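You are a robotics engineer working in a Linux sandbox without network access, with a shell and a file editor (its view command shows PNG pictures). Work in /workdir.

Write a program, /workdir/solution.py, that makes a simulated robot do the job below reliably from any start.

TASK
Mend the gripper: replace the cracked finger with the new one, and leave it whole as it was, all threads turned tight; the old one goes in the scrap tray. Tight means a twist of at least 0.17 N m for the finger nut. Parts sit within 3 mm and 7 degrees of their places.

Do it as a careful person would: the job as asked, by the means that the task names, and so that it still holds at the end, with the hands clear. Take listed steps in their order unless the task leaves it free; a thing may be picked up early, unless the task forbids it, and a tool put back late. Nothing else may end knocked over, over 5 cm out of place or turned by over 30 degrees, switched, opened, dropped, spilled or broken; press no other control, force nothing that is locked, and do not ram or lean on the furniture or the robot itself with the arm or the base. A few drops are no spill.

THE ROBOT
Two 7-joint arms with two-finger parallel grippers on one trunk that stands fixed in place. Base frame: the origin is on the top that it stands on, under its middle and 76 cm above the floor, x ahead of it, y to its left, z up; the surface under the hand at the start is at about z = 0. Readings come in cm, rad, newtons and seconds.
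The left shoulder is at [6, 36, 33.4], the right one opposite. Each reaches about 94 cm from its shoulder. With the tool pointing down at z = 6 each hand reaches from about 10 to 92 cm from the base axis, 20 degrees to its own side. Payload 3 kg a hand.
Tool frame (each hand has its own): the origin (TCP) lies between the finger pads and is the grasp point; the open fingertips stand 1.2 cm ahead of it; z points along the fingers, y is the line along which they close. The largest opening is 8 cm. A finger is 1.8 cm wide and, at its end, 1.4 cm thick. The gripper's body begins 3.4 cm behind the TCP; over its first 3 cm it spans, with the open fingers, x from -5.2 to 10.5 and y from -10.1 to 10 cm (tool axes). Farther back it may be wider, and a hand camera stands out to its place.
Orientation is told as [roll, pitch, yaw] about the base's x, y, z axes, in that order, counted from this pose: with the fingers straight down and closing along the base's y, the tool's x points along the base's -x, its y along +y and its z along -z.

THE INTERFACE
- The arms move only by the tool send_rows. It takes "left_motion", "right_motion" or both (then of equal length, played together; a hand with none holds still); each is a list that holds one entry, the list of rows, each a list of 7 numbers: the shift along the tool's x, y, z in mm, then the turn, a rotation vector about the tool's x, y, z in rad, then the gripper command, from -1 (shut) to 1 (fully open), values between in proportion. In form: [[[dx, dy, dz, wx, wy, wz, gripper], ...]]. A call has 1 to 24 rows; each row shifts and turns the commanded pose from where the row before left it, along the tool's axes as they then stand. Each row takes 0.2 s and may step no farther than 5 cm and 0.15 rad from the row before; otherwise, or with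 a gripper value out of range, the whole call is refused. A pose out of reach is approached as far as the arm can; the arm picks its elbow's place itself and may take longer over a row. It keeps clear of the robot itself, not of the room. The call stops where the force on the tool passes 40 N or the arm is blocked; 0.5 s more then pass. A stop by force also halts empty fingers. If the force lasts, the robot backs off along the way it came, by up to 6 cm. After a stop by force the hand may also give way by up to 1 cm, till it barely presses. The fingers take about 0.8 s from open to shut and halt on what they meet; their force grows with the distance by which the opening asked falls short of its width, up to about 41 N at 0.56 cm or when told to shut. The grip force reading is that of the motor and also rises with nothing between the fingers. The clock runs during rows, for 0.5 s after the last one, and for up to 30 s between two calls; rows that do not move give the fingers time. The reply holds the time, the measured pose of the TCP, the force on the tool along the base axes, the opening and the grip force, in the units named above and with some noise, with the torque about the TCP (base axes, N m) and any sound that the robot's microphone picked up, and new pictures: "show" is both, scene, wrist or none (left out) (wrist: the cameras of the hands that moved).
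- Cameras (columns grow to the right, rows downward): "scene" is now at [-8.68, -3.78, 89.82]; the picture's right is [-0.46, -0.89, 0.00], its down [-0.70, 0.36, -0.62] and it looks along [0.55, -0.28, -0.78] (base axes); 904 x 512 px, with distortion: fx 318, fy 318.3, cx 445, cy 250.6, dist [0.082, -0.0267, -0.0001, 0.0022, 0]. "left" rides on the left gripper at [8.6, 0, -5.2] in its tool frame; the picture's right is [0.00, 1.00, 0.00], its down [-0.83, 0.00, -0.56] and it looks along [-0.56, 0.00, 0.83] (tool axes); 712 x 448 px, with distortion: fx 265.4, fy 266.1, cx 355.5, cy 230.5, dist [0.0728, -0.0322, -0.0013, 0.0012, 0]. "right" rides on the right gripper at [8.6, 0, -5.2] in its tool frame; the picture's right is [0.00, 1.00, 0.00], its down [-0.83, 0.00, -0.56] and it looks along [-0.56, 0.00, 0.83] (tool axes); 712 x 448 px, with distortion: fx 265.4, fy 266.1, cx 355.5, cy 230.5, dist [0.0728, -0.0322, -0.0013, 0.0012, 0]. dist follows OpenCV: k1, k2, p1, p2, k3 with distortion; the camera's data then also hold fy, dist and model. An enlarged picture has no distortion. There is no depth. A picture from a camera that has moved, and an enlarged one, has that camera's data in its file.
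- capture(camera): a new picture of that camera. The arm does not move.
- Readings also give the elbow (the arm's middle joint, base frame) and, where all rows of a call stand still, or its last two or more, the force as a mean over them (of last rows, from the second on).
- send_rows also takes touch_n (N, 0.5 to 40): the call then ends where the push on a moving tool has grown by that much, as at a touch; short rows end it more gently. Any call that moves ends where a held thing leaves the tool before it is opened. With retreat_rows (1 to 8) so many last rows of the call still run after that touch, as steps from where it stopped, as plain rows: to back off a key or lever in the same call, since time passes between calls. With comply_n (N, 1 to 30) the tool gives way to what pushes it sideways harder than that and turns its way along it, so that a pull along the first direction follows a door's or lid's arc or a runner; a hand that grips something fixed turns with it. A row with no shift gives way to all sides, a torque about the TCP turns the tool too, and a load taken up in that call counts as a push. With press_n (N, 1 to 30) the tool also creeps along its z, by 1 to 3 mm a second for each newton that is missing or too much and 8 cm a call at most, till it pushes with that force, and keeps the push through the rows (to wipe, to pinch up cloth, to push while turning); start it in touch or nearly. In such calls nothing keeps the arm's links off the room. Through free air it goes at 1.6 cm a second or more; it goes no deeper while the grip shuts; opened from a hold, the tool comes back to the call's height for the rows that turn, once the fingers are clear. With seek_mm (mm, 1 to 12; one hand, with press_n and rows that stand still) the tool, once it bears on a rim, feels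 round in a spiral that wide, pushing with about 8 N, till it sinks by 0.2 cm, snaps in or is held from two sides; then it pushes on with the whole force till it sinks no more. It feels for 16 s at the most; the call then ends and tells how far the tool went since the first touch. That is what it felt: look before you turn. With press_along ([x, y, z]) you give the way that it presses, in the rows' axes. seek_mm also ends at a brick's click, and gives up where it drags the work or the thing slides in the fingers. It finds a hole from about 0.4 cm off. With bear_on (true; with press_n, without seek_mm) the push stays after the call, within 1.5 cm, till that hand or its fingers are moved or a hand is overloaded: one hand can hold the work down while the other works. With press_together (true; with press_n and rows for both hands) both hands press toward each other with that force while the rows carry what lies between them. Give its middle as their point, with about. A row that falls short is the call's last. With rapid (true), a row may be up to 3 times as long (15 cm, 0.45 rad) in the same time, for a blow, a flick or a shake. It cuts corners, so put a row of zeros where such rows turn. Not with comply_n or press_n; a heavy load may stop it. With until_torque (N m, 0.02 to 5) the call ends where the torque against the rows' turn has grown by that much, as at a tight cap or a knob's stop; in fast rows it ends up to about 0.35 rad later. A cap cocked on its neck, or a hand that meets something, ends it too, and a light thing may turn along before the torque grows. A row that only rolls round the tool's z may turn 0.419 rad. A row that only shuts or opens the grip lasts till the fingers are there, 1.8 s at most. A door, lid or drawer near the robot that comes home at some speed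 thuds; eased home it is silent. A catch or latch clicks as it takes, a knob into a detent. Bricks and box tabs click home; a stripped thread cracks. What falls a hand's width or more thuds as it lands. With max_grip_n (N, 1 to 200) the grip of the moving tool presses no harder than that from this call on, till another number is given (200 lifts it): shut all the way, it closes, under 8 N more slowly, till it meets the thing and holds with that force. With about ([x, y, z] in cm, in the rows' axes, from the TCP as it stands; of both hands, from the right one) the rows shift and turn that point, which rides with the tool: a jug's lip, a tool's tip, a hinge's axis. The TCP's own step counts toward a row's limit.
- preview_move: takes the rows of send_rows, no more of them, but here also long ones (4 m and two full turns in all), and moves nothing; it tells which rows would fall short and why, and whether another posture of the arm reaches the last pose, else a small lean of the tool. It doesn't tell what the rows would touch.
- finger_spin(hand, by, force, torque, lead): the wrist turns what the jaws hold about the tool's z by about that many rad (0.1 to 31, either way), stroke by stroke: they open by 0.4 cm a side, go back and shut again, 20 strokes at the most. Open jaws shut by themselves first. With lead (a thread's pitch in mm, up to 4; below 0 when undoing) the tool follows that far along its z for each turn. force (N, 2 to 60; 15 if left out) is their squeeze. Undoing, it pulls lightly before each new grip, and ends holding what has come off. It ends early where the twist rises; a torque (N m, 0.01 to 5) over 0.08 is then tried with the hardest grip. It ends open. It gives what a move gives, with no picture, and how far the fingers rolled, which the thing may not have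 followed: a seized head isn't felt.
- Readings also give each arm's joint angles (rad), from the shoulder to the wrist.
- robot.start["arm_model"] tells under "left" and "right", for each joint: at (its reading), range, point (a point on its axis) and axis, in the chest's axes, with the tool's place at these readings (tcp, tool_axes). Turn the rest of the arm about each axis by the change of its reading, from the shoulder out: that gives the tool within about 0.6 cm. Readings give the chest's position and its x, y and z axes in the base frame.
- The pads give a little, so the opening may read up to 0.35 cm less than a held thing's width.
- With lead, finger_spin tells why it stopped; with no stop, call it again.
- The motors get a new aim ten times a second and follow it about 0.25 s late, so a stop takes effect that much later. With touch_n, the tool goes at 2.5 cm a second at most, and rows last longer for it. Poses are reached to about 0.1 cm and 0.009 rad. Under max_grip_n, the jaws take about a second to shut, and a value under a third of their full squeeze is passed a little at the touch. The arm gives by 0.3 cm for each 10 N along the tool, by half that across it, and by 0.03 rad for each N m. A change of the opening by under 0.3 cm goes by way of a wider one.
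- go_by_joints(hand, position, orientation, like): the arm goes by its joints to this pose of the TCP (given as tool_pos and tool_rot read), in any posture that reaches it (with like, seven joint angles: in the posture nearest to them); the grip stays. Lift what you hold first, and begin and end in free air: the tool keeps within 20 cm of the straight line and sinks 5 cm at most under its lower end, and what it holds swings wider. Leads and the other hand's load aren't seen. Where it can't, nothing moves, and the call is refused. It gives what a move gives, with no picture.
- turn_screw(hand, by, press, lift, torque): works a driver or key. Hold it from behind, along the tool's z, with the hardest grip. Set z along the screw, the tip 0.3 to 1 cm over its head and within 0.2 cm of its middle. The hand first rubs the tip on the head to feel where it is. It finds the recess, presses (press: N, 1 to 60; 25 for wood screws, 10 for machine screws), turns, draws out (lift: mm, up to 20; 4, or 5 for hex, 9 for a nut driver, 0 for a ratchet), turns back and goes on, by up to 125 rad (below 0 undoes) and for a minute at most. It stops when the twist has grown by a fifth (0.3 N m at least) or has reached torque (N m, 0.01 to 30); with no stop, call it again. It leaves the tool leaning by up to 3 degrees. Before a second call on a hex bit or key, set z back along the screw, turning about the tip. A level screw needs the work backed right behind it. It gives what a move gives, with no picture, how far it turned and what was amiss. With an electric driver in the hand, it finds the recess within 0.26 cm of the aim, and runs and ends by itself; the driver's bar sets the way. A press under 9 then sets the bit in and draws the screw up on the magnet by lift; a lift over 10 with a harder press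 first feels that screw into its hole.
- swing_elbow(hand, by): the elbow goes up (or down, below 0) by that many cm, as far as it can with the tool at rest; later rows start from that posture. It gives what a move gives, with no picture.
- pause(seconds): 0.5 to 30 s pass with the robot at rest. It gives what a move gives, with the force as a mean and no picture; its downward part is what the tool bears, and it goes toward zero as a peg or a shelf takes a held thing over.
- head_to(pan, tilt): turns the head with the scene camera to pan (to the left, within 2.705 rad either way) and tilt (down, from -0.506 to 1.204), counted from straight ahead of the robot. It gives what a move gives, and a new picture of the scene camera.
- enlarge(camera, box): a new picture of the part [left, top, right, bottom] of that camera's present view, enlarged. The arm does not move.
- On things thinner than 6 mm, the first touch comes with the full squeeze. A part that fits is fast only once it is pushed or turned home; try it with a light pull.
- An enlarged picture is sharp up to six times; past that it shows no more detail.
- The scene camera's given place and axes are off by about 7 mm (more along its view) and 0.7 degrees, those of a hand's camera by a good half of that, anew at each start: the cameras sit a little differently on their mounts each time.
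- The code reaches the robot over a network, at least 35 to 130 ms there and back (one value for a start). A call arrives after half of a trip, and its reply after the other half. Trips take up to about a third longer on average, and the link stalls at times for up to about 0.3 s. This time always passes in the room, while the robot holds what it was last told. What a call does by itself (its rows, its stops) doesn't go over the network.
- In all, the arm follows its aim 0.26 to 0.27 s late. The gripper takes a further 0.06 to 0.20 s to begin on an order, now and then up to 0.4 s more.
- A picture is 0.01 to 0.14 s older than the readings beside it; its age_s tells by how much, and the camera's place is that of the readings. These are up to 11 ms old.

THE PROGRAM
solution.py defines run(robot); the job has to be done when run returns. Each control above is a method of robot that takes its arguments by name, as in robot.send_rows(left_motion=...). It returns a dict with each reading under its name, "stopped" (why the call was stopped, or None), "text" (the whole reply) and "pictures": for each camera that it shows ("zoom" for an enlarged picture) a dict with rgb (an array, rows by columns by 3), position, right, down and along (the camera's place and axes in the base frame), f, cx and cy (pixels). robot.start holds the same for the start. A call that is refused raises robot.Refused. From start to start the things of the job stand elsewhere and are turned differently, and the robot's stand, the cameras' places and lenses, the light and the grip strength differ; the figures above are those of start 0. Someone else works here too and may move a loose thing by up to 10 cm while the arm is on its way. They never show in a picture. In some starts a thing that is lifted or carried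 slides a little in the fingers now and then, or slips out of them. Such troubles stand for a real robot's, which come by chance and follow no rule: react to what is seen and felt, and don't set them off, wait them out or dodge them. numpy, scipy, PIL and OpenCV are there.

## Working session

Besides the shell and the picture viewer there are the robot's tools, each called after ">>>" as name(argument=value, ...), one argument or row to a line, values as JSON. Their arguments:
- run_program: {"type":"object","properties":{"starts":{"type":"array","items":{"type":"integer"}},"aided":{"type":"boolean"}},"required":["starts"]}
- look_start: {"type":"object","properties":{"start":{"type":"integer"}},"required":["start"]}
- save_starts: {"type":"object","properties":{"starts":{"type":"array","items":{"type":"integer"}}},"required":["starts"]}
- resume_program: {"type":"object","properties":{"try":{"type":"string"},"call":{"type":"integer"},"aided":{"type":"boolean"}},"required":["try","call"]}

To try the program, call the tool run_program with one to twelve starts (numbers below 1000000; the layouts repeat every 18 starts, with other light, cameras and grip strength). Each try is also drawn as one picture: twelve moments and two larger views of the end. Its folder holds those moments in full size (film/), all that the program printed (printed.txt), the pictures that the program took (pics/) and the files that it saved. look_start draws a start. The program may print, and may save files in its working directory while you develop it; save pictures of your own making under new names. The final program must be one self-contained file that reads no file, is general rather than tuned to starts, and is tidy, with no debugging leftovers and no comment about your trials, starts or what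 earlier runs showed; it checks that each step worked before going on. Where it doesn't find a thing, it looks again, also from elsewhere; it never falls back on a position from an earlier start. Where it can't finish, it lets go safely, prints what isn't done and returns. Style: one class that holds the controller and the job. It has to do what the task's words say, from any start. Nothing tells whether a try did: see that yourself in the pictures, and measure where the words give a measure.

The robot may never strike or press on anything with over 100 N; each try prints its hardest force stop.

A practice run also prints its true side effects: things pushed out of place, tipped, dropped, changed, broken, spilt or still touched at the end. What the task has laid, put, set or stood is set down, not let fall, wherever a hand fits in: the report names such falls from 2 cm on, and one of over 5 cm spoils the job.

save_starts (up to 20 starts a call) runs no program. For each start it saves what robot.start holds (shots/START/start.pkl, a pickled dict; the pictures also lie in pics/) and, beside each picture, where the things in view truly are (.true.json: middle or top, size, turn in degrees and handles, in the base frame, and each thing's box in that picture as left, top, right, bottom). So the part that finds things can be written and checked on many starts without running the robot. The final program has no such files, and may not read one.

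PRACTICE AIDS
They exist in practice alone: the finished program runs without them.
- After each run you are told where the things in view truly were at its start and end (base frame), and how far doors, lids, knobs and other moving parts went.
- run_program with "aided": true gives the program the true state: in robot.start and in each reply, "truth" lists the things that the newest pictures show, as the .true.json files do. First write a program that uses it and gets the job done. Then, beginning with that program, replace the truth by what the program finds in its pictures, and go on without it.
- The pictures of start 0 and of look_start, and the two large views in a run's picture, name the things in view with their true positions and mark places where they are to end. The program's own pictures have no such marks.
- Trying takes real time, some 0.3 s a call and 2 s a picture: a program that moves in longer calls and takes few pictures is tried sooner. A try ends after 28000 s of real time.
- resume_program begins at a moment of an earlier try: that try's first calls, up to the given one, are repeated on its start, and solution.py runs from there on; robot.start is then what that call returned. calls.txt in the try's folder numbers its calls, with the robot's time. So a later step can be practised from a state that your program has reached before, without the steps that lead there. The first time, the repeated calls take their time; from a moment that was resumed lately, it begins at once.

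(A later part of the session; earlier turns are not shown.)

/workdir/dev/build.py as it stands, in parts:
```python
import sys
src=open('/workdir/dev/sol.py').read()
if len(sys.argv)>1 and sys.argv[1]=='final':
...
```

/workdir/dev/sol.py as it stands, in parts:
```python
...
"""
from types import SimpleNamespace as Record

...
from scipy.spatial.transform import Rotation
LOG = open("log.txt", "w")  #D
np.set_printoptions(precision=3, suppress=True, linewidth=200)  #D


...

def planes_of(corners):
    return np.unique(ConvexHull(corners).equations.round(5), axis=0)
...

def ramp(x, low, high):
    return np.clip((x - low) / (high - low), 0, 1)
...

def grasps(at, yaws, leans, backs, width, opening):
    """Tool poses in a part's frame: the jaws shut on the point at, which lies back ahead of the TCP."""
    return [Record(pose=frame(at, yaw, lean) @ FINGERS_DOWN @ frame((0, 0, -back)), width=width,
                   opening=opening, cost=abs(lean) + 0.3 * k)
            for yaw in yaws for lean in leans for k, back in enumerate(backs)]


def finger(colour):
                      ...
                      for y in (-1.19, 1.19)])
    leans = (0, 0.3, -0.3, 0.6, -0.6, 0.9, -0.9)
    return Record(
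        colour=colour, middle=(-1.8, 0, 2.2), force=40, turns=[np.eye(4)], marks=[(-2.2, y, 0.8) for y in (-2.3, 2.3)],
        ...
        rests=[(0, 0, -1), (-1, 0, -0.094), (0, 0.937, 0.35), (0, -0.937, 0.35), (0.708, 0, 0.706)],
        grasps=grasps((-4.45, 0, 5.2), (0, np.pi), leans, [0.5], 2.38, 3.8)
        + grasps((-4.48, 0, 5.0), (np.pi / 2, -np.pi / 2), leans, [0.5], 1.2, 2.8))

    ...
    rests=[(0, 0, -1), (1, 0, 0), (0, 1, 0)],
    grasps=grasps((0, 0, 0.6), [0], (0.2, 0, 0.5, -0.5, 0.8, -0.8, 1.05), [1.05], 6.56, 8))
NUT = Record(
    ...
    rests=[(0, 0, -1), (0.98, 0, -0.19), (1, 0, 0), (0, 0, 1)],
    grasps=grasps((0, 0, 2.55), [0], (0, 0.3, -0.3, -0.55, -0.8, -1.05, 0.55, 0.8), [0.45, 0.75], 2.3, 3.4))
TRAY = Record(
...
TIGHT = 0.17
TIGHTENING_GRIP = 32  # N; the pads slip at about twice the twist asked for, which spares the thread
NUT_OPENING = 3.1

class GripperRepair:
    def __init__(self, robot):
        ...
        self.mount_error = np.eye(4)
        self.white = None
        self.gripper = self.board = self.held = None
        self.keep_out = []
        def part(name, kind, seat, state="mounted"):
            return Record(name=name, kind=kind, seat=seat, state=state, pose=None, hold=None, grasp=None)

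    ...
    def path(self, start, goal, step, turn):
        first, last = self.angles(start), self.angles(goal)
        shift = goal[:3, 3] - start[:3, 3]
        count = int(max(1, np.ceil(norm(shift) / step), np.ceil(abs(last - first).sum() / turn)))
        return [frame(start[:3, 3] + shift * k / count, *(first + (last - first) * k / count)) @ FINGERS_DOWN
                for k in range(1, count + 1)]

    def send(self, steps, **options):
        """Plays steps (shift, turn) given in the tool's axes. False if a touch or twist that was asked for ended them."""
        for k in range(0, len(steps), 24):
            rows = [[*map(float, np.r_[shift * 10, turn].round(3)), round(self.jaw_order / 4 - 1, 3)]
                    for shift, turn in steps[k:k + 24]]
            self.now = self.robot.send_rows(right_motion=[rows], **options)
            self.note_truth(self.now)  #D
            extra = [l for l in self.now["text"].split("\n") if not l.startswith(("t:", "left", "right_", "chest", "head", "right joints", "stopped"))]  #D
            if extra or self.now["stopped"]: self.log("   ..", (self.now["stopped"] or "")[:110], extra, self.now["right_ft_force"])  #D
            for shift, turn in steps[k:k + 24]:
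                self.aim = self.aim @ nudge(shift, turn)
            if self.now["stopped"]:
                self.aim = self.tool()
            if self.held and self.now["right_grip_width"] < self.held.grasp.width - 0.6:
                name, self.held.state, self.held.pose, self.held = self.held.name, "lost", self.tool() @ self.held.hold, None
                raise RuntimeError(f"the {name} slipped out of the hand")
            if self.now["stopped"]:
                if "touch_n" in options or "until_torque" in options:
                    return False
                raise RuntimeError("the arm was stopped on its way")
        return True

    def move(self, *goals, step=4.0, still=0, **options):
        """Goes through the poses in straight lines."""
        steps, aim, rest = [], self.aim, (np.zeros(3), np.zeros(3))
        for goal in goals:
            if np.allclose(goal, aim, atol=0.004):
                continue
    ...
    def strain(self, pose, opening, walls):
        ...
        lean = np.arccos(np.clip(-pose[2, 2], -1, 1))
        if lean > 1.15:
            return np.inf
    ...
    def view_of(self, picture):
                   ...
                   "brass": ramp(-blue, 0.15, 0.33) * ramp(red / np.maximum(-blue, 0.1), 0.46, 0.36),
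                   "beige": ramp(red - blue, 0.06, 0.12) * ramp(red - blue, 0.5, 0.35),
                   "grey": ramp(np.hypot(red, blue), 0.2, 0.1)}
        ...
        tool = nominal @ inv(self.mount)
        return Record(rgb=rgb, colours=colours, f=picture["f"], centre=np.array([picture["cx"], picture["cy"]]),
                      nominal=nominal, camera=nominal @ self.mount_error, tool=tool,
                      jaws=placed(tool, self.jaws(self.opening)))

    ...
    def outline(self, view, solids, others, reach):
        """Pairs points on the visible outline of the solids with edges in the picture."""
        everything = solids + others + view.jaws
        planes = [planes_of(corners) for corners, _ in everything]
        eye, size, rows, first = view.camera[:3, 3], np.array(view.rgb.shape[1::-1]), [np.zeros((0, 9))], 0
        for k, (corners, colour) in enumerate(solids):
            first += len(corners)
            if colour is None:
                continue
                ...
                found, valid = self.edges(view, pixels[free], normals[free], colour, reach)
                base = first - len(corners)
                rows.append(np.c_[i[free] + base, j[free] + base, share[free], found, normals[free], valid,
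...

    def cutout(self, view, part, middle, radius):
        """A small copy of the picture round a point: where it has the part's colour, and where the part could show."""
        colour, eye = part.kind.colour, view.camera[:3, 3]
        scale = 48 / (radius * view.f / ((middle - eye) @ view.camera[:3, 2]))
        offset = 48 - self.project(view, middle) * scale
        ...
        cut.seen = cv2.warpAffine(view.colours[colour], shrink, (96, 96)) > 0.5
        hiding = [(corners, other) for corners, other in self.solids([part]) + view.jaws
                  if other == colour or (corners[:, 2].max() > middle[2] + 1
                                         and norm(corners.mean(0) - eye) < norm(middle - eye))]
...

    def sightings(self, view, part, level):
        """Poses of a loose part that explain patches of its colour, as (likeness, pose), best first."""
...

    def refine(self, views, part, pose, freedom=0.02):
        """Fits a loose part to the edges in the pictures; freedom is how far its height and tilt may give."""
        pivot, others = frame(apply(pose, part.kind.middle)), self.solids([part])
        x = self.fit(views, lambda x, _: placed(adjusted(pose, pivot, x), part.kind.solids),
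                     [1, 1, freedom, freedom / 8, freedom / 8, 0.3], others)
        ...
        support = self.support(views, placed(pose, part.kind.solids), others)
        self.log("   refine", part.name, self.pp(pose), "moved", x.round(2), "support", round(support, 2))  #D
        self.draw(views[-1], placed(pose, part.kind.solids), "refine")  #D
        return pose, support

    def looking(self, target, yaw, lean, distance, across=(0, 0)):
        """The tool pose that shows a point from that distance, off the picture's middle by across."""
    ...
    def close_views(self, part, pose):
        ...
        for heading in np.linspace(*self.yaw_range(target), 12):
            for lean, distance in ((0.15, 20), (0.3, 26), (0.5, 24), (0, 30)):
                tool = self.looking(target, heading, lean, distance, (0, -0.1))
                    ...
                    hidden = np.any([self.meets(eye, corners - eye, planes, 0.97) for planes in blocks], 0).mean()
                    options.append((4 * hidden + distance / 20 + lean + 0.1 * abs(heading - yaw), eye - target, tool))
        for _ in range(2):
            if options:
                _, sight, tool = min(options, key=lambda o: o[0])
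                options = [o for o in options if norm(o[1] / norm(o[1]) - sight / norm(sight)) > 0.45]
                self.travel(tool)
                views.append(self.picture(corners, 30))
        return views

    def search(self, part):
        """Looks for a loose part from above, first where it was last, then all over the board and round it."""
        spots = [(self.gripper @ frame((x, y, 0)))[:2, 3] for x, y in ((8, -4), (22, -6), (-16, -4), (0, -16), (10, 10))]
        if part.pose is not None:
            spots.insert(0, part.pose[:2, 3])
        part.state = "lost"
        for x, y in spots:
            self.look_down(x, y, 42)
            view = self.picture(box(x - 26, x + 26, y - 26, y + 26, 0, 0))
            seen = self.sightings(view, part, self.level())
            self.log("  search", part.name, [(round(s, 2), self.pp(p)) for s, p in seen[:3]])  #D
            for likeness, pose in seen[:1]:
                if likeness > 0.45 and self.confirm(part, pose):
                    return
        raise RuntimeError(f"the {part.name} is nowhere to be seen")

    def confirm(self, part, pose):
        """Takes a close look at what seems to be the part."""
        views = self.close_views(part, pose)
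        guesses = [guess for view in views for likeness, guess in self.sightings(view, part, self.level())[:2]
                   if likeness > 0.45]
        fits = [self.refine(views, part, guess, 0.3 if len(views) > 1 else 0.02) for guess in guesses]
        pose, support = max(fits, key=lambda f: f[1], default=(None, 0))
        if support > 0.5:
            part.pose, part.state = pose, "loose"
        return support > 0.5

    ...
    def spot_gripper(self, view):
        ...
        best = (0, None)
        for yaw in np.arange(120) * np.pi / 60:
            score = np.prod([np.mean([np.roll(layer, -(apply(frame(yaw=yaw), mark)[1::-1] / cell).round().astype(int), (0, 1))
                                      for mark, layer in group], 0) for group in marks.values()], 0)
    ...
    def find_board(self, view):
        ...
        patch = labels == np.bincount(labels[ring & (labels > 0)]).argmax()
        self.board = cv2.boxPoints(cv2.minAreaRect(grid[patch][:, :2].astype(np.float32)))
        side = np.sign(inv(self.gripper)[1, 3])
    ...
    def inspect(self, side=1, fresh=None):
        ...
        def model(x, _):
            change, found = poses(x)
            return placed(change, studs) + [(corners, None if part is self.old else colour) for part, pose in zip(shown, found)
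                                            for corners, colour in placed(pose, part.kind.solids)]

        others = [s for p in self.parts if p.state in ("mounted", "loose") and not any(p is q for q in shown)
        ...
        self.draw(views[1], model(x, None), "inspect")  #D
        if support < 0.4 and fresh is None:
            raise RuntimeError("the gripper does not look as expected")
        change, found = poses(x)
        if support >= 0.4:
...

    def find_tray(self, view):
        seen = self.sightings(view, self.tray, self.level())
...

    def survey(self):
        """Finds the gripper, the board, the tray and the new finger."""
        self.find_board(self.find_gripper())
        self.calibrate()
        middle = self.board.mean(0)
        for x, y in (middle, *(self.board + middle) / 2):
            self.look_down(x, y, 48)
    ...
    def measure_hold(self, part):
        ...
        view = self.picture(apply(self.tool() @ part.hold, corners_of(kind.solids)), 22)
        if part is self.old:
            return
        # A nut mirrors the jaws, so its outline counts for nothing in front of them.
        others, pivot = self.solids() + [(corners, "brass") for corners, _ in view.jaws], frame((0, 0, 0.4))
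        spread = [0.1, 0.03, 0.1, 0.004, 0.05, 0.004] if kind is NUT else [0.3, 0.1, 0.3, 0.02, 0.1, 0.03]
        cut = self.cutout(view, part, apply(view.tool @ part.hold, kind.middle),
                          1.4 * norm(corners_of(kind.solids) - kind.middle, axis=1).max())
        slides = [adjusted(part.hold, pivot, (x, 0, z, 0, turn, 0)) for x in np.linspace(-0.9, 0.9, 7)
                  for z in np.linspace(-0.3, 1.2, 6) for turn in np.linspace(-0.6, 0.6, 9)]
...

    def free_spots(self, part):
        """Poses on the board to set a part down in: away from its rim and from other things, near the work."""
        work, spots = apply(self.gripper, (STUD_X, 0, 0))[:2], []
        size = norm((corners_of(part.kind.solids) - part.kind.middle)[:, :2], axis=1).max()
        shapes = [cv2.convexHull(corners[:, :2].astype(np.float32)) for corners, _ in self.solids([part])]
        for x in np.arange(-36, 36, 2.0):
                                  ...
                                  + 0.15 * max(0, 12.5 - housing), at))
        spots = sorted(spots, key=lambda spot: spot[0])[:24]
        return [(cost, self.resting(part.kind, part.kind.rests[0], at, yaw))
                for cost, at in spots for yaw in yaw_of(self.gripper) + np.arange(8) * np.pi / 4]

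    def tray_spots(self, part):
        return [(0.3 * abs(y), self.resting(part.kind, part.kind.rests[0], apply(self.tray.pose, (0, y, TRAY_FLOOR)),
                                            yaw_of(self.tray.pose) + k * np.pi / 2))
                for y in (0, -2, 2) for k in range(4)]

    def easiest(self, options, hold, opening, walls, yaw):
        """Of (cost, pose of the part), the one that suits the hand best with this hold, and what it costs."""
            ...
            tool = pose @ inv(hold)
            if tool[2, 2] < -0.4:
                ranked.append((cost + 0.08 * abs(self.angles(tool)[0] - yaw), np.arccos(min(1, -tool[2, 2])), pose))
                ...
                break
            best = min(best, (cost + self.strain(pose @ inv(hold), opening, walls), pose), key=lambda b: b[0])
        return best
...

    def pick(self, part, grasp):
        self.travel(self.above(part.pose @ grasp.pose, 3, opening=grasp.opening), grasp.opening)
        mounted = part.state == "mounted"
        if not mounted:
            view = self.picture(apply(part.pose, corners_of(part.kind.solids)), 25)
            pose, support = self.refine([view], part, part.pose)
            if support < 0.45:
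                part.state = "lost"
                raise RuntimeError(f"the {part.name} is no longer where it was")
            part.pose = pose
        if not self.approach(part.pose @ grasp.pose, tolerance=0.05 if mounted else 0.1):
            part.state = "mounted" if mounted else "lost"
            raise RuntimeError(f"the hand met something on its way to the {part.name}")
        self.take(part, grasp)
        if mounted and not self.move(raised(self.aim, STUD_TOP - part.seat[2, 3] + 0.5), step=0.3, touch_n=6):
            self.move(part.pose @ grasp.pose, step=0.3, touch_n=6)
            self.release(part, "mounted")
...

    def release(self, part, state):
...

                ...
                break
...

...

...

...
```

```bash
cd /workdir && cp dev/sol.py dev/sol_v1.py && cat > /tmp/w/ed.py <<'E'
import re
P='/workdir/dev/sol.py'
s=open(P).read()
def rep(a,b):
    global s
    assert s.count(a)==1,(s.count(a),a)
    s=s.replace(a,b)
def method(name,new):
    """replace a whole method (with its decorator line kept)"""
    global s
    m=re.search(r'^    def %s\(.*?(?=^    def |^    @static|^    # -----|^def run)'%name,s,re.S|re.M)
    assert m,name
    tail='\n\n' if s[m.end():].startswith('def run') else '\n'
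    s=s[:m.start()]+(new.strip('\n')+'\n'+tail if new.strip() else '')+s[m.end():]
def save(): open(P,'w').write(s)
E
cat > /tmp/w/e1.py <<'E'
exec(open('/tmp/w/ed.py').read())
rep('from types import SimpleNamespace as Record','from itertools import product\nfrom types import SimpleNamespace as Record')
rep('''def planes_of(corners):''','''def size_of(kind):
    return norm(corners_of(kind.solids) - kind.middle, axis=1).max()


def crossing(eyes, rays):
    """The point nearest to some lines, and how far it is from the farthest of them."""
    across = [np.eye(3) - np.outer(ray, ray) / (ray @ ray) for ray in rays]
    point = np.linalg.solve(sum(across) + 1e-9 * np.eye(3), sum(a @ eye for a, eye in zip(across, eyes)))
    return point, max(norm(a @ (point - eye)) for a, eye in zip(across, eyes))


def planes_of(corners):''')
rep('''def grasps(at, yaws, leans, backs, width, opening):
    """Tool poses in a part's frame: the jaws shut on the point at, which lies back ahead of the TCP."""
    return [Record(pose=frame(at, yaw, lean) @ FINGERS_DOWN @ frame((0, 0, -back)), width=width,
                   opening=opening, cost=abs(lean) + 0.3 * k)
            for yaw in yaws for lean in leans for k, back in enumerate(backs)]
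''','''def grasps(at, yaws, leans, backs, width, opening, cost=0.0):
    """Tool poses in a part's frame: the jaws shut on the origin of the pose at, which lies back ahead of the TCP."""
    return [Record(pose=at @ frame(yaw=yaw, pitch=lean) @ FINGERS_DOWN @ frame((0, 0, -back)), width=width,
                   opening=opening, cost=cost + 0.5 * abs(lean) + 0.4 * k)
            for yaw in yaws for lean in leans for k, back in enumerate(backs)]


def either_way(*angles):
    return [sign * angle for angle in angles for sign in (1, -1)]
''')
rep('''    leans = (0, 0.3, -0.3, 0.6, -0.6, 0.9, -0.9)
''','''    leans = [0, *either_way(0.3, 0.6, 0.9, 1.15)]
''')
rep('''        grasps=grasps((-4.45, 0, 5.2), (0, np.pi), leans, [0.5], 2.38, 3.8)
        + grasps((-4.48, 0, 5.0), (np.pi / 2, -np.pi / 2), leans, [0.5], 1.2, 2.8))''',
'''        grasps=grasps(frame((-4.45, 0, 5.2)), (0, np.pi), leans, (0.5, 1.1), 2.38, 3.8)
        + grasps(frame((-4.48, 0, 5.0), pitch=-0.033), either_way(np.pi / 2), leans, [0.5], 1.2, 2.8, cost=0.8)
        + grasps(frame((-4.3, 0, 3.6), pitch=-1.8), (0, np.pi), leans[:5], [0.4], 2.38, 3.8, cost=1.5))''')
rep('''grasps=grasps((0, 0, 0.6), [0], (0.2, 0, 0.5, -0.5, 0.8, -0.8, 1.05), [1.05], 6.56, 8))''',
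'''grasps=grasps(frame((0, 0, 0.6)), [0], either_way(0.2, 0.5, 0.8, 1.05), (1.05, 1.3), 6.56, 8))''')
rep('''grasps=grasps((0, 0, 2.55), [0], (0, 0.3, -0.3, -0.55, -0.8, -1.05, 0.55, 0.8), [0.45, 0.75], 2.3, 3.4))''',
'''grasps=grasps(frame((0, 0, 2.55)), [0], [0, *either_way(0.3, 0.55, 0.8, 1.05, 1.5, 2.3, 2.7)], (0.45, 0.8), 2.3, 3.6))''')
rep('''TIGHTENING_GRIP = 32  # N; the pads slip at about twice the twist asked for, which spares the thread
''','''TIGHTENING_GRIP = 32  # N; the pads slip at about twice that twist, which spares the thread
''')
rep('''        self.white = None
''','''        self.white, self.board_warmth = None, 0.0
''')
rep('''state=state, pose=None, hold=None, grasp=None)''','''state=state, pose=None, hold=None, grasp=None, width=None)''')

method('send','''
    def send(self, steps, **options):
        """Plays steps (shift, turn) given in the tool's axes. False if a touch or twist that was asked for ended them."""
        for k in range(0, len(steps), 24):
            rows = [[*map(float, np.r_[shift * 10, turn].round(3)), round(self.jaw_order / 4 - 1, 3)]
                    for shift, turn in steps[k:k + 24]]
            self.now = self.robot.send_rows(right_motion=[rows], **options)
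            self.note_truth(self.now)  #D
            extra = [l for l in self.now["text"].split("\\n") if not l.startswith(("t:", "left", "right_", "chest", "head", "right joints", "stopped"))]  #D
            if extra or self.now["stopped"]: self.log("   ..", (self.now["stopped"] or "")[:110], extra, self.now["right_ft_force"])  #D
            for shift, turn in steps[k:k + 24]:
                self.aim = self.aim @ nudge(shift, turn)
            stopped = self.now["stopped"] or ""
            short = "out of reach" in self.now["text"] or norm(self.tool()[:3, 3] - self.aim[:3, 3]) > 1.5
            if stopped or short:
                self.aim = self.tool()
            if self.held and ("left the tool" in stopped or self.now["right_grip_width"] < 0.6 * self.held.width):
                part, self.held = self.held, None
                part.state, part.pose = "lost", self.tool() @ part.hold
                raise RuntimeError(f"the {part.name} slipped out of the hand")
            if stopped and ("touch_n" in options or "until_torque" in options):
                return False
            if stopped or short:
                raise RuntimeError("the arm did not get to its goal")
        return True
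''')
method('roll','''
    def roll(self, angle, advance=0.0, **options):
        """Turns about the tool's z (clockwise from above for angles over 0) and advances along it."""
        shares = np.linspace(0, 1, int(abs(angle) / 0.41) + 2)
        shifts, turns = np.diff((shares * advance).round(2)), np.diff((shares * angle).round(3))
        return self.send([(np.array([0, 0, s]), np.array([0, 0, t])) for s, t in zip(shifts, turns)], **options)
''')
method('travel','''
    def route(self, goal, inward):
        """Corners of the lowest clear way to a pose, its middle drawn that far toward the shoulder, and poses on it."""
        walls, points, ends = self.walls(aloft=True), self.hand_points(), [self.aim, goal]
        if inward:
            middle = self.path(self.aim, goal, 1, 0.1)
            middle = middle[len(middle) // 2]
            azimuth = self.azimuth(middle[:3, 3])
            ends.insert(1, shifted(middle, (-inward * np.cos(azimuth), -inward * np.sin(azimuth), 0)))
        for height in np.arange(min(pose[2, 3] for pose in ends), 70, 0.5):
            corners = [raised(pose, max(0, height - pose[2, 3])) for pose in ends]
            poses = corners[:1] + [pose for leg in zip(corners, corners[1:]) for pose in self.path(*leg, 1.5, 0.12)]
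            if all(self.room(pose, points, walls) > 0.9 for pose in poses):
                return corners, poses
        raise RuntimeError("there is no clear way for the hand")

    def travel(self, goal, opening=None):
        """Goes up, across and down to a pose, no higher than it takes to clear everything."""
        if abs(self.now["right_joint angles"][2]) > (1.5 if self.held else 0.8):
            self.log("   POSTURE", self.now["right_joint angles"])  #D
            self.move(self.above(self.aim, 0, room=7))
            self.go_by_joints(self.aim)
        if opening:
            self.opening = self.jaw_order = opening
        for inward in (0, 8, 16):
            corners, poses = self.route(goal, inward)
            if all(self.posture(pose)[1] > 0 for pose in poses[3::4]):
                break
        if inward: self.log("   inward", inward)  #D
        self.move(*corners, goal, step=3 if self.held else 4, still=1)
''')
rep('''        if lean > 1.15:''','''        if lean > 1.2:''')
rep('''            if tool[2, 2] < -0.4:''','''            if tool[2, 2] < -0.35:''')

rep('''"beige": ramp(red - blue, 0.06, 0.12) * ramp(red - blue, 0.5, 0.35),''',
    '''"beige": ramp(red - blue - self.board_warmth, 0.04, 0.09) * ramp(red - blue, 0.45, 0.3),''')
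rep('''        return Record(rgb=rgb, colours=colours, f=picture["f"], centre=np.array([picture["cx"], picture["cy"]]),
                      nominal=nominal, camera=nominal @ self.mount_error, tool=tool,
                      jaws=placed(tool, self.jaws(self.opening)))''',
'''        return Record(rgb=rgb, colours=colours, warmth=red - blue, f=picture["f"],
                      centre=np.array([picture["cx"], picture["cy"]]), nominal=nominal, camera=nominal @ self.mount_error,
                      tool=tool, jaws=placed(tool, self.jaws(self.opening)),
                      load=placed(tool @ self.held.hold, self.held.kind.solids) if self.held else [])''')
rep('''        everything = solids + others + view.jaws
''','''        everything = solids + others + view.jaws + view.load
''')
rep('''    def cutout(self, view, part, middle, radius):
        """A small copy of the picture round a point: where it has the part's colour, and where the part could show."""
        colour, eye = part.kind.colour, view.camera[:3, 3]
        scale = 48 / (radius * view.f / ((middle - eye) @ view.camera[:3, 2]))''',
'''    def cutout(self, view, part, middle):
        """A small copy of the picture round a point: where it has the part's colour, and where the part could show."""
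        colour, eye = part.kind.colour, view.camera[:3, 3]
        scale = 32 * max(1, (middle - eye) @ view.camera[:3, 2]) / (size_of(part.kind) * view.f)''')
rep('''for corners, other in self.solids([part]) + view.jaws
''','''for corners, other in self.solids([part]) + view.jaws + view.load
''')

method('sightings','''
    def patches(self, view, part):
        """Patches of a part's colour that nothing known explains: the ray through each, and its area at depth one."""
        colour = part.kind.colour
        known = [solid for solid in self.solids([part]) if solid[1] == colour] + view.jaws + view.load
        known = cv2.dilate(self.paint(view, known, view.rgb.shape[:2]).astype(np.uint8), np.ones((7, 7)))
        mask = ((view.colours[colour] > 0.5) & (known == 0)).astype(np.uint8)
        _, _, stats, centres = cv2.connectedComponentsWithStats(cv2.morphologyEx(mask, cv2.MORPH_OPEN, np.ones((3, 3))))
        return [(ray, area / view.f ** 2) for ray, area in zip(self.rays(view, centres[1:]), stats[1:, cv2.CC_STAT_AREA])
                if area > 40]

    def sightings(self, views, part):
        """Points on or near the board at which both pictures show a patch of the part's colour and size."""
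        eyes, size, found = [view.camera[:3, 3] for view in views], size_of(part.kind), []
        for pair in product(*(self.patches(view, part) for view in views)):
            point, gap = crossing(eyes, [ray for ray, _ in pair])
            areas = [area * ((point - eye) @ view.camera[:3, 2] / size) ** 2 for (_, area), eye, view in zip(pair, eyes, views)]
            top = self.gripper[2, 3] + 8 if norm(point[:2] - self.gripper[:2, 3]) < 13 else self.level() + 6
            if (gap < 0.3 * size and -2 < point[2] < top and 0.2 < min(areas) and max(areas) < 4
                    and cv2.pointPolygonTest(self.board, tuple(point[:2]), True) > -25):
                found.append(point)
        return found

    def guesses(self, views, part, middle, turns=()):
        """For each way the part can lie, the pose that covers its colour round a point best, as (likeness, pose).

        The poses are then tilted by steps of the given sizes, for a part that leans on something.
        """
        kind, cuts = part.kind, [self.cutout(view, part, middle) for view in views]
        if min(cut.seen.sum() for cut in cuts) < 30:
            return []

        def centre(masks):
            rays = [self.rays(cut, np.argwhere(mask).mean(0)[None, ::-1])[0] for cut, mask in zip(cuts, masks)]
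            return crossing([cut.camera[:3, 3] for cut in cuts], rays)[0]

        def centred(pose):
            pose = shifted(pose, target - apply(pose, kind.middle))
            shown = [self.likeness(cut, part, pose)[1] for cut in cuts]
            if all(mask.any() for mask in shown):
                pose = shifted(pose, target - centre(shown))
            return np.mean([self.likeness(cut, part, pose)[0] for cut in cuts]), pose

        target, found = centre([cut.seen for cut in cuts]), []
        for rest in kind.rests:
            best = max((centred(self.resting(kind, rest, middle, yaw)) for yaw in np.arange(24) * np.pi / 12), key=first)
            for turn in turns:
                for axis in np.vstack([np.eye(3)[::-1], -np.eye(3)[::-1]]):
                    tried = centred(nudge((0, 0, 0), axis * turn) @ best[1])
                    if tried[0] > best[0] + 0.015 * (axis[2] == 0):
                        best = tried
            found.append(best)
        return sorted(found, key=first, reverse=True)
''')
rep('''def ramp(x, low, high):''','''def first(items):
    return items[0]


def ramp(x, low, high):''')
rep('''        eye, size, rows, first = view.camera[:3, 3], np.array(view.rgb.shape[1::-1]), [np.zeros((0, 9))], 0
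        for k, (corners, colour) in enumerate(solids):
            first += len(corners)
''','''        eye, size, rows = view.camera[:3, 3], np.array(view.rgb.shape[1::-1]), [np.zeros((0, 9))]
        for k, (corners, colour) in enumerate(solids):
''')
rep('''base = first - len(corners)''','''base = sum(len(earlier) for earlier, _ in solids[:k])''')
rep('''        first, last = self.angles(start), self.angles(goal)
        shift = goal[:3, 3] - start[:3, 3]
        count = int(max(1, np.ceil(norm(shift) / step), np.ceil(abs(last - first).sum() / turn)))
        return [frame(start[:3, 3] + shift * k / count, *(first + (last - first) * k / count)) @ FINGERS_DOWN
''','''        angles = self.angles(start)
        shift, change = goal[:3, 3] - start[:3, 3], self.angles(goal) - angles
        count = int(max(1, np.ceil(norm(shift) / step), np.ceil(abs(change).sum() / turn)))
        return [frame(start[:3, 3] + shift * k / count, *(angles + change * k / count)) @ FINGERS_DOWN
''')
rep('''        """Fits a loose part to the edges in the pictures; freedom is how far its height and tilt may give."""
        pivot, others = frame(apply(pose, part.kind.middle)), self.solids([part])
''','''        """Fits a loose part to the edges in the pictures. With only one of them, its height and tilt stay."""
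        pivot, others = frame(apply(pose, part.kind.middle)), self.solids([part])
        freedom = 0.5 if len(views) > 1 else 0.02
''')
rep('def refine(self, views, part, pose, freedom=0.02):','def refine(self, views, part, pose):')
rep('''        return pose, support

    def looking''','''        return support, pose

    def looking''')
rep('''self.pp(pose), "moved", x.round(2), "support", round(support, 2))  #D''','''self.pp(pose), "mid", apply(pose, part.kind.middle).round(2), "tilt", round(np.degrees(np.arccos(pose[2, 2]))), "moved", x.round(2), "support", round(support, 2))  #D''')
rep('''        self.draw(views[-1], placed(pose, part.kind.solids), "refine")  #D''','''        self.draw(views[0], placed(pose, part.kind.solids), f"refine{support:.2f}")  #D''')
rep('''for lean, distance in ((0.15, 20), (0.3, 26), (0.5, 24), (0, 30)):''','''for lean, distance in ((0.15, 20), (0.3, 26), (0.5, 24), (0, 30), (0.6, 32)):''')
rep('''                    options.append((4 * hidden + distance / 20 + lean + 0.1 * abs(heading - yaw), eye - target, tool))
        for _ in range(2):
            if options:
                _, sight, tool = min(options, key=lambda o: o[0])
                options = [o for o in options if norm(o[1] / norm(o[1]) - sight / norm(sight)) > 0.45]
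''','''                    options.append((4 * hidden + distance / 20 + lean + 0.1 * abs(heading - yaw),
                                    (eye - target) / distance, tool))
        for _ in range(2):
            if options:
                _, sight, tool = min(options, key=first)
                options = [option for option in options if norm(option[1] - sight) > 0.5]
''')
method('search','''
    def search(self, part):
        """Looks for a loose part from above, first round where it was last, then all over the board and beside it."""
        last = self.gripper[:3, 3] if part.pose is None else part.pose[:3, 3]
        spots = [last + self.gripper[:3, :3] @ (x, y, 0) for x, y in ((0, -8), (10, 2), (-10, 0), (0, 10))]
        spots += [apply(self.gripper, (x, y, 0)) for x, y in ((18, 8), (28, -6), (12, -18), (-8, -18), (-24, -6), (-10, 8))]
        part.state, views, doubtful = "lost", [], []
        for x, y, _ in spots:
            self.look_down(x, y, 42)
            view = self.picture(box(x - 26, x + 26, y - 26, y + 26, 0, 0))
            leads = []
            for pair in ([view, other] for other in views[::-1] if norm(other.camera[:3, 3] - view.camera[:3, 3]) > 8):
                for point in self.sightings(pair, part):
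                    if all(norm(point - lead[2]) > 2 for lead in leads + doubtful):
                        leads += [(*guess, point, pair) for guess in self.guesses(pair, part, point)[:1] if guess[0] > 0.5]
            views.append(view)
            self.log("  search", part.name, [(round(l[0], 2), l[2].round(1)) for l in leads])  #D
            for _, pose, point, pair in sorted(leads, key=first, reverse=True)[:3]:
                doubtful.append((*self.confirm(part, pose, pair), point))
                if doubtful[-1][0] > 0.75:
                    return self.found(part, doubtful[-1][1])
        support, pose, _ = max(doubtful, key=first, default=(0, None, None))
        if support < 0.5:
            raise RuntimeError(f"the {part.name} is nowhere to be seen")
        self.found(part, pose)
''')
method('confirm','''
    def confirm(self, part, pose, far_views):
        """Takes a close look at what seems to be the part. Gives how sure it is, and its pose."""
        views = (self.close_views(part, pose) + far_views)[:2]
        guesses = self.guesses(views, part, apply(pose, part.kind.middle), (0.4, 0.25, 0.15, 0.08))
        self.log("   guesses", [round(g[0], 2) for g in guesses])  #D
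        support, pose = max((self.refine(views, part, guess) for likeness, guess in guesses[:3] if likeness > 0.5),
                            key=first, default=(0, pose))
        return support * all(self.shows(view, part, pose) for view in views), pose

    def found(self, part, pose):
        """Notes where a part is: back on its studs, or loose."""
        part.state, part.pose = "loose", pose
        for turn in part.kind.turns if part.seat is not None else ():
            off = inv(self.gripper @ part.seat) @ pose @ turn
            if (norm(off[:2, 3]) < 0.3 and off[2, 2] > 0.99 and abs(yaw_of(off)) < 0.2
                    and -0.3 < off[2, 3] < 0.3 + THREAD_LENGTH * (part.kind is NUT)):
                part.state, part.pose = "mounted", raised(self.gripper @ part.seat, max(0, off[2, 3]))
        self.log("  FOUND", part.name, part.state, apply(pose, part.kind.middle).round(2), self.pp(pose))  #D

    def shows(self, view, part, pose):
        likeness = self.likeness(self.cutout(view, part, apply(pose, part.kind.middle)), part, pose)[0]
        self.log("   shows", part.name, round(likeness, 2))  #D
        return likeness > (0.75 if part.kind is TRAY else 0.35)

    def review(self):
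        """Looks whether the loose things are still where they were, and finds those that are not."""
        if all(part.state != "lost" for part in self.parts):
            self.look_down(*apply(self.gripper, (STUD_X, 0, 0))[:2], 46)
            view = self.picture(np.c_[self.board, np.zeros(4)])
            for part in [p for p in self.parts if p.state == "loose" and not self.shows(view, p, p.pose)]:
                part.state = "lost"
        for part in self.parts:
            if part.state == "lost":
                self.search(part)
''')
rep('''        for yaw in np.arange(120) * np.pi / 60:
''','''        yaws = np.arange(120) * np.pi / 60 if self.gripper is None else yaw_of(self.gripper) + np.linspace(-1, 1, 41)
        for yaw in yaws:
''')
rep('''        self.board = cv2.boxPoints(''','''        self.board_warmth = np.median(self.sample(view, view.warmth, grid)[patch])
        self.board = cv2.boxPoints(''')
rep('''            return placed(change, studs) + [(corners, None if part is self.old else colour) for part, pose in zip(shown, found)
                                            for corners, colour in placed(pose, part.kind.solids)]
''','''            return placed(change, studs) + [s for part, pose in zip(shown, found) for s in placed(pose, part.kind.solids)]
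''')
rep('''        if support < 0.4 and fresh is None:
            raise''','''        if support < 0.4 and fresh is None:
            self.find_gripper()
            raise''')
method('find_tray','')
method('survey','''
    def survey(self):
        """Finds the gripper and the board, and measures the camera."""
        self.find_board(self.find_gripper())
        self.calibrate()
''')
rep('''        if part is self.old:
            return
''','''        view.load = []
''')
rep('''        cut = self.cutout(view, part, apply(view.tool @ part.hold, kind.middle),
                          1.4 * norm(corners_of(kind.solids) - kind.middle, axis=1).max())
''','''        cut = self.cutout(view, part, apply(view.tool @ part.hold, kind.middle))
''')
rep('''    def free_spots(self, part):
        """Poses on the board to set a part down in: away from its rim and from other things, near the work."""
        work, spots = apply(self.gripper, (STUD_X, 0, 0))[:2], []
        size = norm((corners_of(part.kind.solids) - part.kind.middle)[:, :2], axis=1).max()
''','''    def free_spots(self, part, downs=((0, 0, -1),)):
        """Poses to set a part down in, one of downs downward: near the work, clear of the board's rim and of things."""
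        work, spots, size = apply(self.gripper, (STUD_X, 0, 0))[:2], [], 0.85 * size_of(part.kind)
''')
rep('''        spots = sorted(spots, key=lambda spot: spot[0])[:24]
        return [(cost, self.resting(part.kind, part.kind.rests[0], at, yaw))
                for cost, at in spots for yaw in yaw_of(self.gripper) + np.arange(8) * np.pi / 4]
''','''        return [(cost, self.resting(part.kind, down, at, yaw)) for cost, at in sorted(spots, key=first)[:24]
                for down in downs for yaw in yaw_of(self.gripper) + np.arange(8) * np.pi / 4]
''')
method('tray_spots','''
    def tray_spots(self, part):
        return [(0.3 * abs(y) + (k > 0), self.resting(part.kind, rest, apply(self.tray.pose, (0, y, TRAY_FLOOR)), yaw))
                for k, rest in enumerate(part.kind.rests) for y in (0, -2, 2)
                for yaw in yaw_of(self.tray.pose) + np.arange(4) * np.pi / 2]
''')
rep('''            best = min(best, (cost + self.strain(pose @ inv(hold), opening, walls), pose), key=lambda b: b[0])''',
    '''            best = min(best, (cost + self.strain(pose @ inv(hold), opening, walls), pose), key=first)''')
method('plan','''
    def plan(self, part, goals, choices):
        """Of the choices, the best grasp that suits both the part as it lies and one of the goals, or None."""
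        here, there, best = self.walls(), self.walls([part], sunk=0.15), (np.inf, None, None)
        poses, yaw = [(0, part.pose @ turn) for turn in part.kind.turns], self.angles(self.aim)[0]
        for grasp in sorted(choices, key=lambda choice: choice.cost):
            if grasp.cost < best[0]:
                cost, pose = self.easiest(poses, inv(grasp.pose), grasp.opening, here, yaw)
                if cost + grasp.cost < best[0]:
                    cost += grasp.cost + self.easiest(goals, inv(grasp.pose), grasp.opening, there,
                                                      self.angles(pose @ grasp.pose)[0])[0]
                    best = min(best, (cost, grasp, pose), key=first)
        if best[1] is not None:
            part.pose = best[2]
            self.log("  plan", part.name, round(best[0], 2), "grasp", self.pp(best[1].pose @ FINGERS_DOWN), best[1].width, "tool", self.pp(part.pose @ best[1].pose @ FINGERS_DOWN))  #D
        return best[1]

    def rough_grasps(self, part):
        """Grasps from every side round the middle of a part, which will turn as the jaws shut."""
        middle, found = frame(apply(part.pose, part.kind.middle)), []
        corners = apply(inv(middle) @ part.pose, corners_of(part.kind.solids))
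        for yaw in np.arange(24) * np.pi / 12:
            opening = 2 * abs(corners @ (-np.sin(yaw), np.cos(yaw), 0)).max() + 1
            if opening <= 8:
                found += grasps(inv(part.pose) @ middle, [yaw], (0, 0.3, -0.3, -0.6, -0.9), (0.6, 1.0), None, opening, opening)
        return found

    def detours(self, part):
        """Goals on the board and grasps that get a part as near to upright as may be, or at least into the open."""
        yield self.free_spots(part), part.kind.grasps
        for tilt in (0.25, 0.5, 1.4, 1.75):
            if tilt < np.arccos(max((part.pose @ turn)[2, 2] for turn in part.kind.turns).clip(-1, 1)) + 0.1:
                downs = [frame(yaw=k * np.pi / 2, pitch=tilt)[:3, :3] @ (0, 0, -1) for k in range(4)]
                yield self.free_spots(part, downs), part.kind.grasps
        yield self.free_spots(part, [-part.pose[2, :3]]), part.kind.grasps + self.rough_grasps(part)

    def fetch(self, part, goals):
        """Gets a part into the hand so that it can go to one of goals(part), by way of the board if it lies awkwardly."""
        for _ in range(5):
            if part.state == "lost":
                self.search(part)
            if part.state == "held":
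                return
            grasp = self.plan(part, goals(part), part.kind.grasps)
            if grasp is not None:
                return self.pick(part, grasp)
            for spots, choices in self.detours(part):
                grasp = self.plan(part, spots, choices)
                if grasp is not None:
                    self.pick(part, grasp)
                    self.set_down(part, spots)
                    break
            else:
                break
        raise RuntimeError(f"the hand cannot get at the {part.name}")
''')
method('take','''
    def hold(self, part, grasp):
        part.state, part.grasp, part.hold, part.width = "held", grasp, inv(grasp.pose), self.now["right_grip_width"]
        self.held = part
''')
method('pick','''
    def pick(self, part, grasp):
        """Grips a part, after a last look at a loose one, and lifts it gently."""
        self.travel(self.above(part.pose @ grasp.pose, 3, opening=grasp.opening), grasp.opening)
        mounted, part.state = part.state == "mounted", "lost"
        if not mounted:
            support, pose = self.refine([self.picture(apply(part.pose, corners_of(part.kind.solids)), 25)], part, part.pose)
            if support < 0.45:
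                raise RuntimeError(f"the {part.name} is no longer where it was")
            part.pose = pose
        if not self.approach(part.pose @ grasp.pose, tolerance=0.05 if mounted else 0.1):
            raise RuntimeError(f"the hand met something on its way to the {part.name}")
        width = self.shut_jaws(part.kind.force)
        self.log("   shut", part.name, width, self.now["right_gripper_force"], self.now["right_ft_force"])  #D
        if width < 0.5 or (grasp.width and abs(width - grasp.width + 0.05) > 0.35):
            self.open_jaws(grasp.opening)
            raise RuntimeError(f"the jaws missed the {part.name}")
        self.hold(part, grasp)
        lift = self.gripper[2, 3] + STUD_TOP + 0.5 - apply(part.pose, corners_of(part.kind.solids))[:, 2].min()
        if lift < 5 and not self.move(raised(self.aim, max(lift, 0.5)), step=0.3, touch_n=8):
            self.move(part.pose @ grasp.pose, step=0.3, touch_n=6)
            self.release(part)
            self.found(part, part.pose)
            raise RuntimeError(f"the {part.name} sticks on the studs")
''')
method('release','''
    def release(self, part):
        """Opens the jaws and takes them up, clear of the part."""
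        part.pose, part.state, self.held = self.tool() @ part.hold, "loose", None
        self.open_jaws(part.grasp.opening)
        self.move(self.above(self.aim, 3), step=2)
''')
method('carry','''
    def carry(self, part, goals, short):
        """Takes the held part over a goal that the hand can bring it to, or that short of. Gives the goal or None."""
        walls = self.walls(sunk=short)
        for _ in range(3):
            goal = self.easiest(goals, part.hold, part.grasp.opening, walls, self.angles(self.aim)[0])[1]
            if goal is None:
                break
            self.travel(self.above(goal @ inv(part.hold), 3, 1.5))
            self.measure_hold(part)
            if self.strain(goal @ inv(part.hold), part.grasp.opening, walls) < np.inf:
                self.log("  carry", part.name, "goal", self.pp(goal), "tool", self.pp(goal @ inv(part.hold) @ FINGERS_DOWN))  #D
                return goal
        return None
''')
method('set_down','''
    def set_down(self, part, goals):
        """Lowers the held part till the surface takes it, and looks how it stands."""
        goal = self.carry(part, goals, 0.4)
        if goal is None:
            goal = self.carry(part, self.free_spots(part, [part.hold[2, :3]]), 2)
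        if goal is None:
            raise RuntimeError(f"there is no room to set the {part.name} down")
        tool = goal @ inv(part.hold)
        self.travel(self.above(tool, 3))
        if self.move(raised(tool, 0.7), step=0.5, touch_n=3):
            self.move(raised(tool, -1.3), step=0.12, touch_n=2.5)
        height = self.tool()[2, 3] - tool[2, 3]
        self.log("   set down", part.name, round(height, 2), self.now["right_ft_force"])  #D
        if abs(height) > 1.15:
            self.move(self.above(self.aim, 3))
            raise RuntimeError(f"the {part.name} found no footing")
        self.release(part)
        pose = raised(part.pose, goal[2, 3] - part.pose[2, 3])
        support, part.pose = self.refine([self.picture(apply(pose, corners_of(part.kind.solids)), 25)], part, pose)
        if support < 0.6:
            part.state = "lost"
''')
method('slide_on','''
    def slide_on(self, part):
        """Puts the held part on its studs, trying slightly other places where it does not go on."""
        for offset in np.array([(0, 0), (0, 0), (1, 0), (-1, 0), (0, 1), (0, -1)]) * 0.11:
            goal = self.carry(part, self.seats(part), 0.5)
            if goal is None:
                break
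            tool = shifted(goal, self.gripper[:3, :3] @ (*offset, 0)) @ inv(part.hold)
            bottom = apply(goal, corners_of(part.kind.solids))[:, 2].min()
            depth, holes = self.gripper[2, 3] + STUD_TOP - bottom, apply(part.hold @ inv(goal), (*goal[:2, 3], bottom))
            self.travel(self.above(tool, 3))
            if self.approach(raised(tool, depth + 0.25), holes, 0.03):
                for _ in range(4):
                    self.move(raised(self.aim, tool[2, 3] - 0.3 - self.tool()[2, 3]), step=0.15, touch_n=4)
                    left = self.tool()[2, 3] - tool[2, 3]
                    self.log("   slide_on", part.name, offset, "left", round(left, 2), "of", round(depth, 2), self.now["right_ft_force"], (self.tool() - tool)[:2, 3].round(2))  #D
                    if left < 0.2 or left > depth - 0.3:
                        break
                if left < min(0.5, depth - 0.25):
                    self.release(part)
                    part.state, part.pose = "mounted", raised(self.gripper @ part.seat, THREAD_LENGTH * (part.kind is NUT))
                    return
            self.move(raised(self.aim, depth + 1), step=0.5)
        self.set_down(part, self.free_spots(part))
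        raise RuntimeError(f"the {part.name} does not go on its studs")
''')
rep('''                nut.state, nut.grasp, nut.hold, self.held = "held", NUT.grasps[0], inv(NUT.grasps[0].pose), nut
                return
''','''                return self.hold(nut, NUT.grasps[0])
''')
rep('''            if rise + lead < THREAD_LENGTH + 0.05:
                tool = raised(tool, lead)
''','''            if rise + lead < THREAD_LENGTH + 0.05:
                tool, nut.pose = raised(tool, lead), raised(nut.pose, lead)
''')
rep('''            tool = raised(tool, -min(turned / (2 * np.pi) * THREAD_PITCH, tool[2, 3] - seat))
''','''            drop = min(turned / (2 * np.pi) * THREAD_PITCH, tool[2, 3] - seat)
            tool, nut.pose = raised(tool, -drop), raised(nut.pose, -drop)
''')
rep('''        self.move(self.above(self.aim, 3))
        nut.pose = self.gripper @ nut.seat
        if not self.inspect(fresh=nut) or (inv(self.gripper) @ nut.pose)[2, 3] > NUT_SEAT + 0.15:
''','''        self.move(self.above(self.aim, 3))
        self.check_seated(nut)
        if (inv(self.gripper) @ nut.pose)[2, 3] > NUT_SEAT + 0.15:
''')
method('tighten','''
    def tighten(self, nut):
        """Turns a nut on in short steps till the twist that it resists with is well over the one asked for."""
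        tool = self.hand_to_nut(nut, np.mean(self.yaw_range(nut.pose[:3, 3])) + 0.8)
        for force in (TIGHTENING_GRIP, TIGHTENING_GRIP, 200, 200):
            self.grip_nut(force)
            twists = [0, 0]
            for _ in range(16):
                self.roll(0.08)
                twists.append(self.now["right_ft_torque"][2])
                if np.mean(twists[-3:]) > 1.5 * TIGHT and min(twists[-3:]) > TIGHT:
                    self.log("   tighten", force, self.now["right_gripper_force"], twists, self.now["right_ft_force"])  #D
                    self.open_jaws(NUT_OPENING)
                    self.move(self.above(self.aim, 3))
                    return
            self.log("   tighten", force, self.now["right_gripper_force"], twists, self.now["right_ft_force"])  #D
            self.regrip(-16 * 0.08, tool)
        raise RuntimeError("a nut does not come tight")
''')
method('take_off','''
    def take_off(self, part):
        """Takes a part off the gripper and sets it down: the cracked finger in the tray, all else on the board."""
        spots = self.tray_spots if part is self.old else self.free_spots
        self.review()
        if part.state == "mounted":
            self.inspect()
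            if part.kind is NUT:
                self.unscrew(part)
        self.fetch(part, spots)
        self.set_down(part, spots(part))
        if part is self.old and not self.scrapped():
            raise RuntimeError("the cracked finger is not in the tray")

    def scrapped(self):
        self.review()
        corners = apply(inv(self.tray.pose) @ self.old.pose, corners_of(OLD_FINGER.solids))
        return (abs(corners[:, :2]) < corners_of(TRAY.solids)[:, :2].max(0)).all() and corners[:, 2].min() < 1.2

    def check_seated(self, part):
        if not self.inspect(fresh=part):
            part.state = "lost"
            raise RuntimeError(f"the {part.name} is not on its studs")
''')
method('put_on','''
    def put_on(self, part):
        """Puts a part on its studs, and runs a nut down."""
        self.review()
        if part.state == "loose":
            self.inspect()
        if part.state != "mounted":
            self.fetch(part, self.seats)
            self.slide_on(part)
        self.check_seated(part)
        if part.kind is NUT:
            self.run_down(part)
''')
method('fasten','''
    def fasten(self, nuts):
        self.inspect(np.sign(nuts[0].seat[0, 3]))
        for nut in nuts:
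            self.tighten(nut)

    def check(self):
        """A last look at the mended side and at the tray."""
        self.inspect()
        if not self.scrapped():
            self.take_off(self.old)
''')
rep('''("find the gripper, the tray and the new finger", self.survey)]''','''("find the gripper", self.survey)]''')
rep('''        steps += [(f"put on the {part.name}", self.put_on, part) for part in (self.new, self.bar)]
        for nut in self.nuts:
            steps += [("put on a finger nut", self.put_on, nut), ("screw it down", self.run_down, nut)]
        steps += [("tighten the nuts", self.fasten)]
''','''        steps += [(f"put on the {part.name}", self.put_on, part) for part in (self.new, self.bar, *self.nuts)]
        steps += [("tighten the new finger's nuts", self.fasten, self.nuts),
                  ("tighten the other finger's nuts", self.fasten, self.far_nuts), ("check the work", self.check)]
''')
s=s.replace("except (RuntimeError, self.robot.Refused) as trouble:","except (RuntimeError, ValueError, self.robot.Refused) as trouble:")
rep('''                self.log("TROUBLE", name, trouble)  #D
''','''                self.log("TROUBLE", name, trouble)  #D
                if not isinstance(trouble, RuntimeError): import traceback; traceback.print_exc(file=LOG)  #D
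''')
rep('''LOG = open("log.txt", "w")  #D
''','''LOG = open("log.txt", "w")  #D
import warnings; warnings.filterwarnings("ignore", "Gimbal")  #D
''')
save()
E
python3 /tmp/w/e1.py && python3 dev/build.py && python3 -m pyflakes solution.py 2>&1 | head; grep -n "lambda" dev/sol.py | cut -c1-150
```

```text
1391 lines
python3.13: No module named pyflakes
718:        x = self.fit(views, lambda x, _: placed(adjusted(pose, pivot, x), part.kind.solids),
867:            x = self.fit([view], lambda x, _: self.assembly(guess @ frame(x[:3], x[3])), [2, 2, 0.3, 0.2])
905:            x = self.fit([view], lambda x, _: self.assembly(start @ nudge(x[:3], x[3:])), [1, 1, 1, 0.02, 0.02, 0.05],
999:        for guess in (part.hold, max(slides, key=lambda hold: self.likeness(cut, part, view.tool @ hold)[0])):
1000:            x = self.fit([view], lambda x, _: placed(view.tool @ adjusted(guess, pivot, x), kind.solids), spread, others)
1048:        for cost, lean, pose in sorted(ranked, key=lambda r: r[0] + r[1]):
1058:        for grasp in sorted(choices, key=lambda choice: choice.cost):
```

```bash
cd /workdir && ls runs/017_start0/pics/*zoom.png | sed 's/.*\///' | tr '\n' ' '; python3 - <<'E'
import cv2,glob,numpy as np,os
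fs=sorted(glob.glob('/workdir/runs/017_start0/pics/*_zoom.png'),key=lambda f:int(os.path.basename(f).split('_')[0]))
print([ (i,os.path.basename(f)[:3]) for i,f in enumerate(fs)])
E
grep -n enlarge runs/017_start0/calls.txt | awk '{print $2}' | tr '\n' ' '
```

```text
007_zoom.png 010_zoom.png 013_zoom.png 017_zoom.png 021_zoom.png 025_zoom.png 028_zoom.png 032_zoom.png 037_zoom.png 041_zoom.png 045_zoom.png 048_zoom.png 053_zoom.png 056_zoom.png 060_zoom.png 121_zoom.png 129_zoom.png 133_zoom.png 137_zoom.png 140_zoom.png 201_zoom.png 208_zoom.png 213_zoom.png 216_zoom.png 219_zoom.png 231_zoom.png 239_zoom.png 243_zoom.png 246_zoom.png 249_zoom.png 261_zoom.png 269_zoom.png 273_zoom.png 276_zoom.png 279_zoom.png 283_zoom.png 292_zoom.png 306_zoom.png 309_zoom.png 312_zoom.png 316_zoom.png 319_zoom.png 322_zoom.png 326_zoom.png 334_zoom.png 349_zoom.png 352_zoom.png 355_zoom.png 359_zoom.png 362_zoom.png 365_zoom.png 369_zoom.png 377_zoom.png 392_zoom.png 395_zoom.png 398_zoom.png 459_zoom.png 462_zoom.png 465_zoom.png 470_zoom.png 473_zoom.png 476_zoom.png 479_zoom.png 487_zoom.png 502_zoom.png 505_zoom.png 508_zoom.png 570_zoom.png 573_zoom.png 576_zoom.png 580_zoom.png 583_zoom.png 586_zoom.png 641_zoom.png 644_zoom.png 647_zoom.png 704_zoom.png [(0, '007'), (1, '010'), (2, '013'), (3, '017'), (4, '021'), (5, '025'), (6, '028'), (7, '032'), (8, '037'), (9, '041'), (10, '045'), (11, '048'), (12, '053'), (13, '056'), (14, '060'), (15, '121'), (16, '129'), (17, '133'), (18, '137'), (19, '140'), (20, '201'), (21, '208'), (22, '213'), (23, '216'), (24, '219'), (25, '231'), (26, '239'), (27, '243'), (28, '246'), (29, '249'), (30, '261'), (31, '269'), (32, '273'), (33, '276'), (34, '279'), (35, '283'), (36, '292'), (37, '306'), (38, '309'), (39, '312'), (40, '316'), (41, '319'),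 (42, '322'), (43, '326'), (44, '334'), (45, '349'), (46, '352'), (47, '355'), (48, '359'), (49, '362'), (50, '365'), (51, '369'), (52, '377'), (53, '392'), (54, '395'), (55, '398'), (56, '459'), (57, '462'), (58, '465'), (59, '470'), (60, '473'), (61, '476'), (62, '479'), (63, '487'), (64, '502'), (65, '505'), (66, '508'), (67, '570'), (68, '573'), (69, '576'), (70, '580'), (71, '583'), (72, '586'), (73, '641'), (74, '644'), (75, '647'), (76, '704')]
9.5 10.7 15.2 19.5 24.8 29.7 33.4 38.2 49.0 52.1 56.4 61.3 67.4 70.3 73.3 172.6 183.5 188.1 190.9 193.8 298.7 309.6 313.9 316.9 319.8 339.6 350.6 357.1 360.0 362.9 386.0 396.0 402.1 405.1 407.9 413.0 426.6 444.6 447.4 450.3 453.9 456.8 459.7 465.8 479.1 499.9 502.8 505.7 509.4 512.4 515.2 519.4 531.2 547.3 550.2 553.1 663.9 666.8 669.7 673.6 676.5 679.4 684.0 695.8 711.9 714.8 717.6 833.7 836.6 839.5 843.5 846.5 849.4 907.0 909.9 912.8 968.9 
```

```bash
cd /workdir && python3 dev/mj.py 2 712 runs/017_start0/pics/{037,261,269,704}_zoom.png
```

```text
4
```

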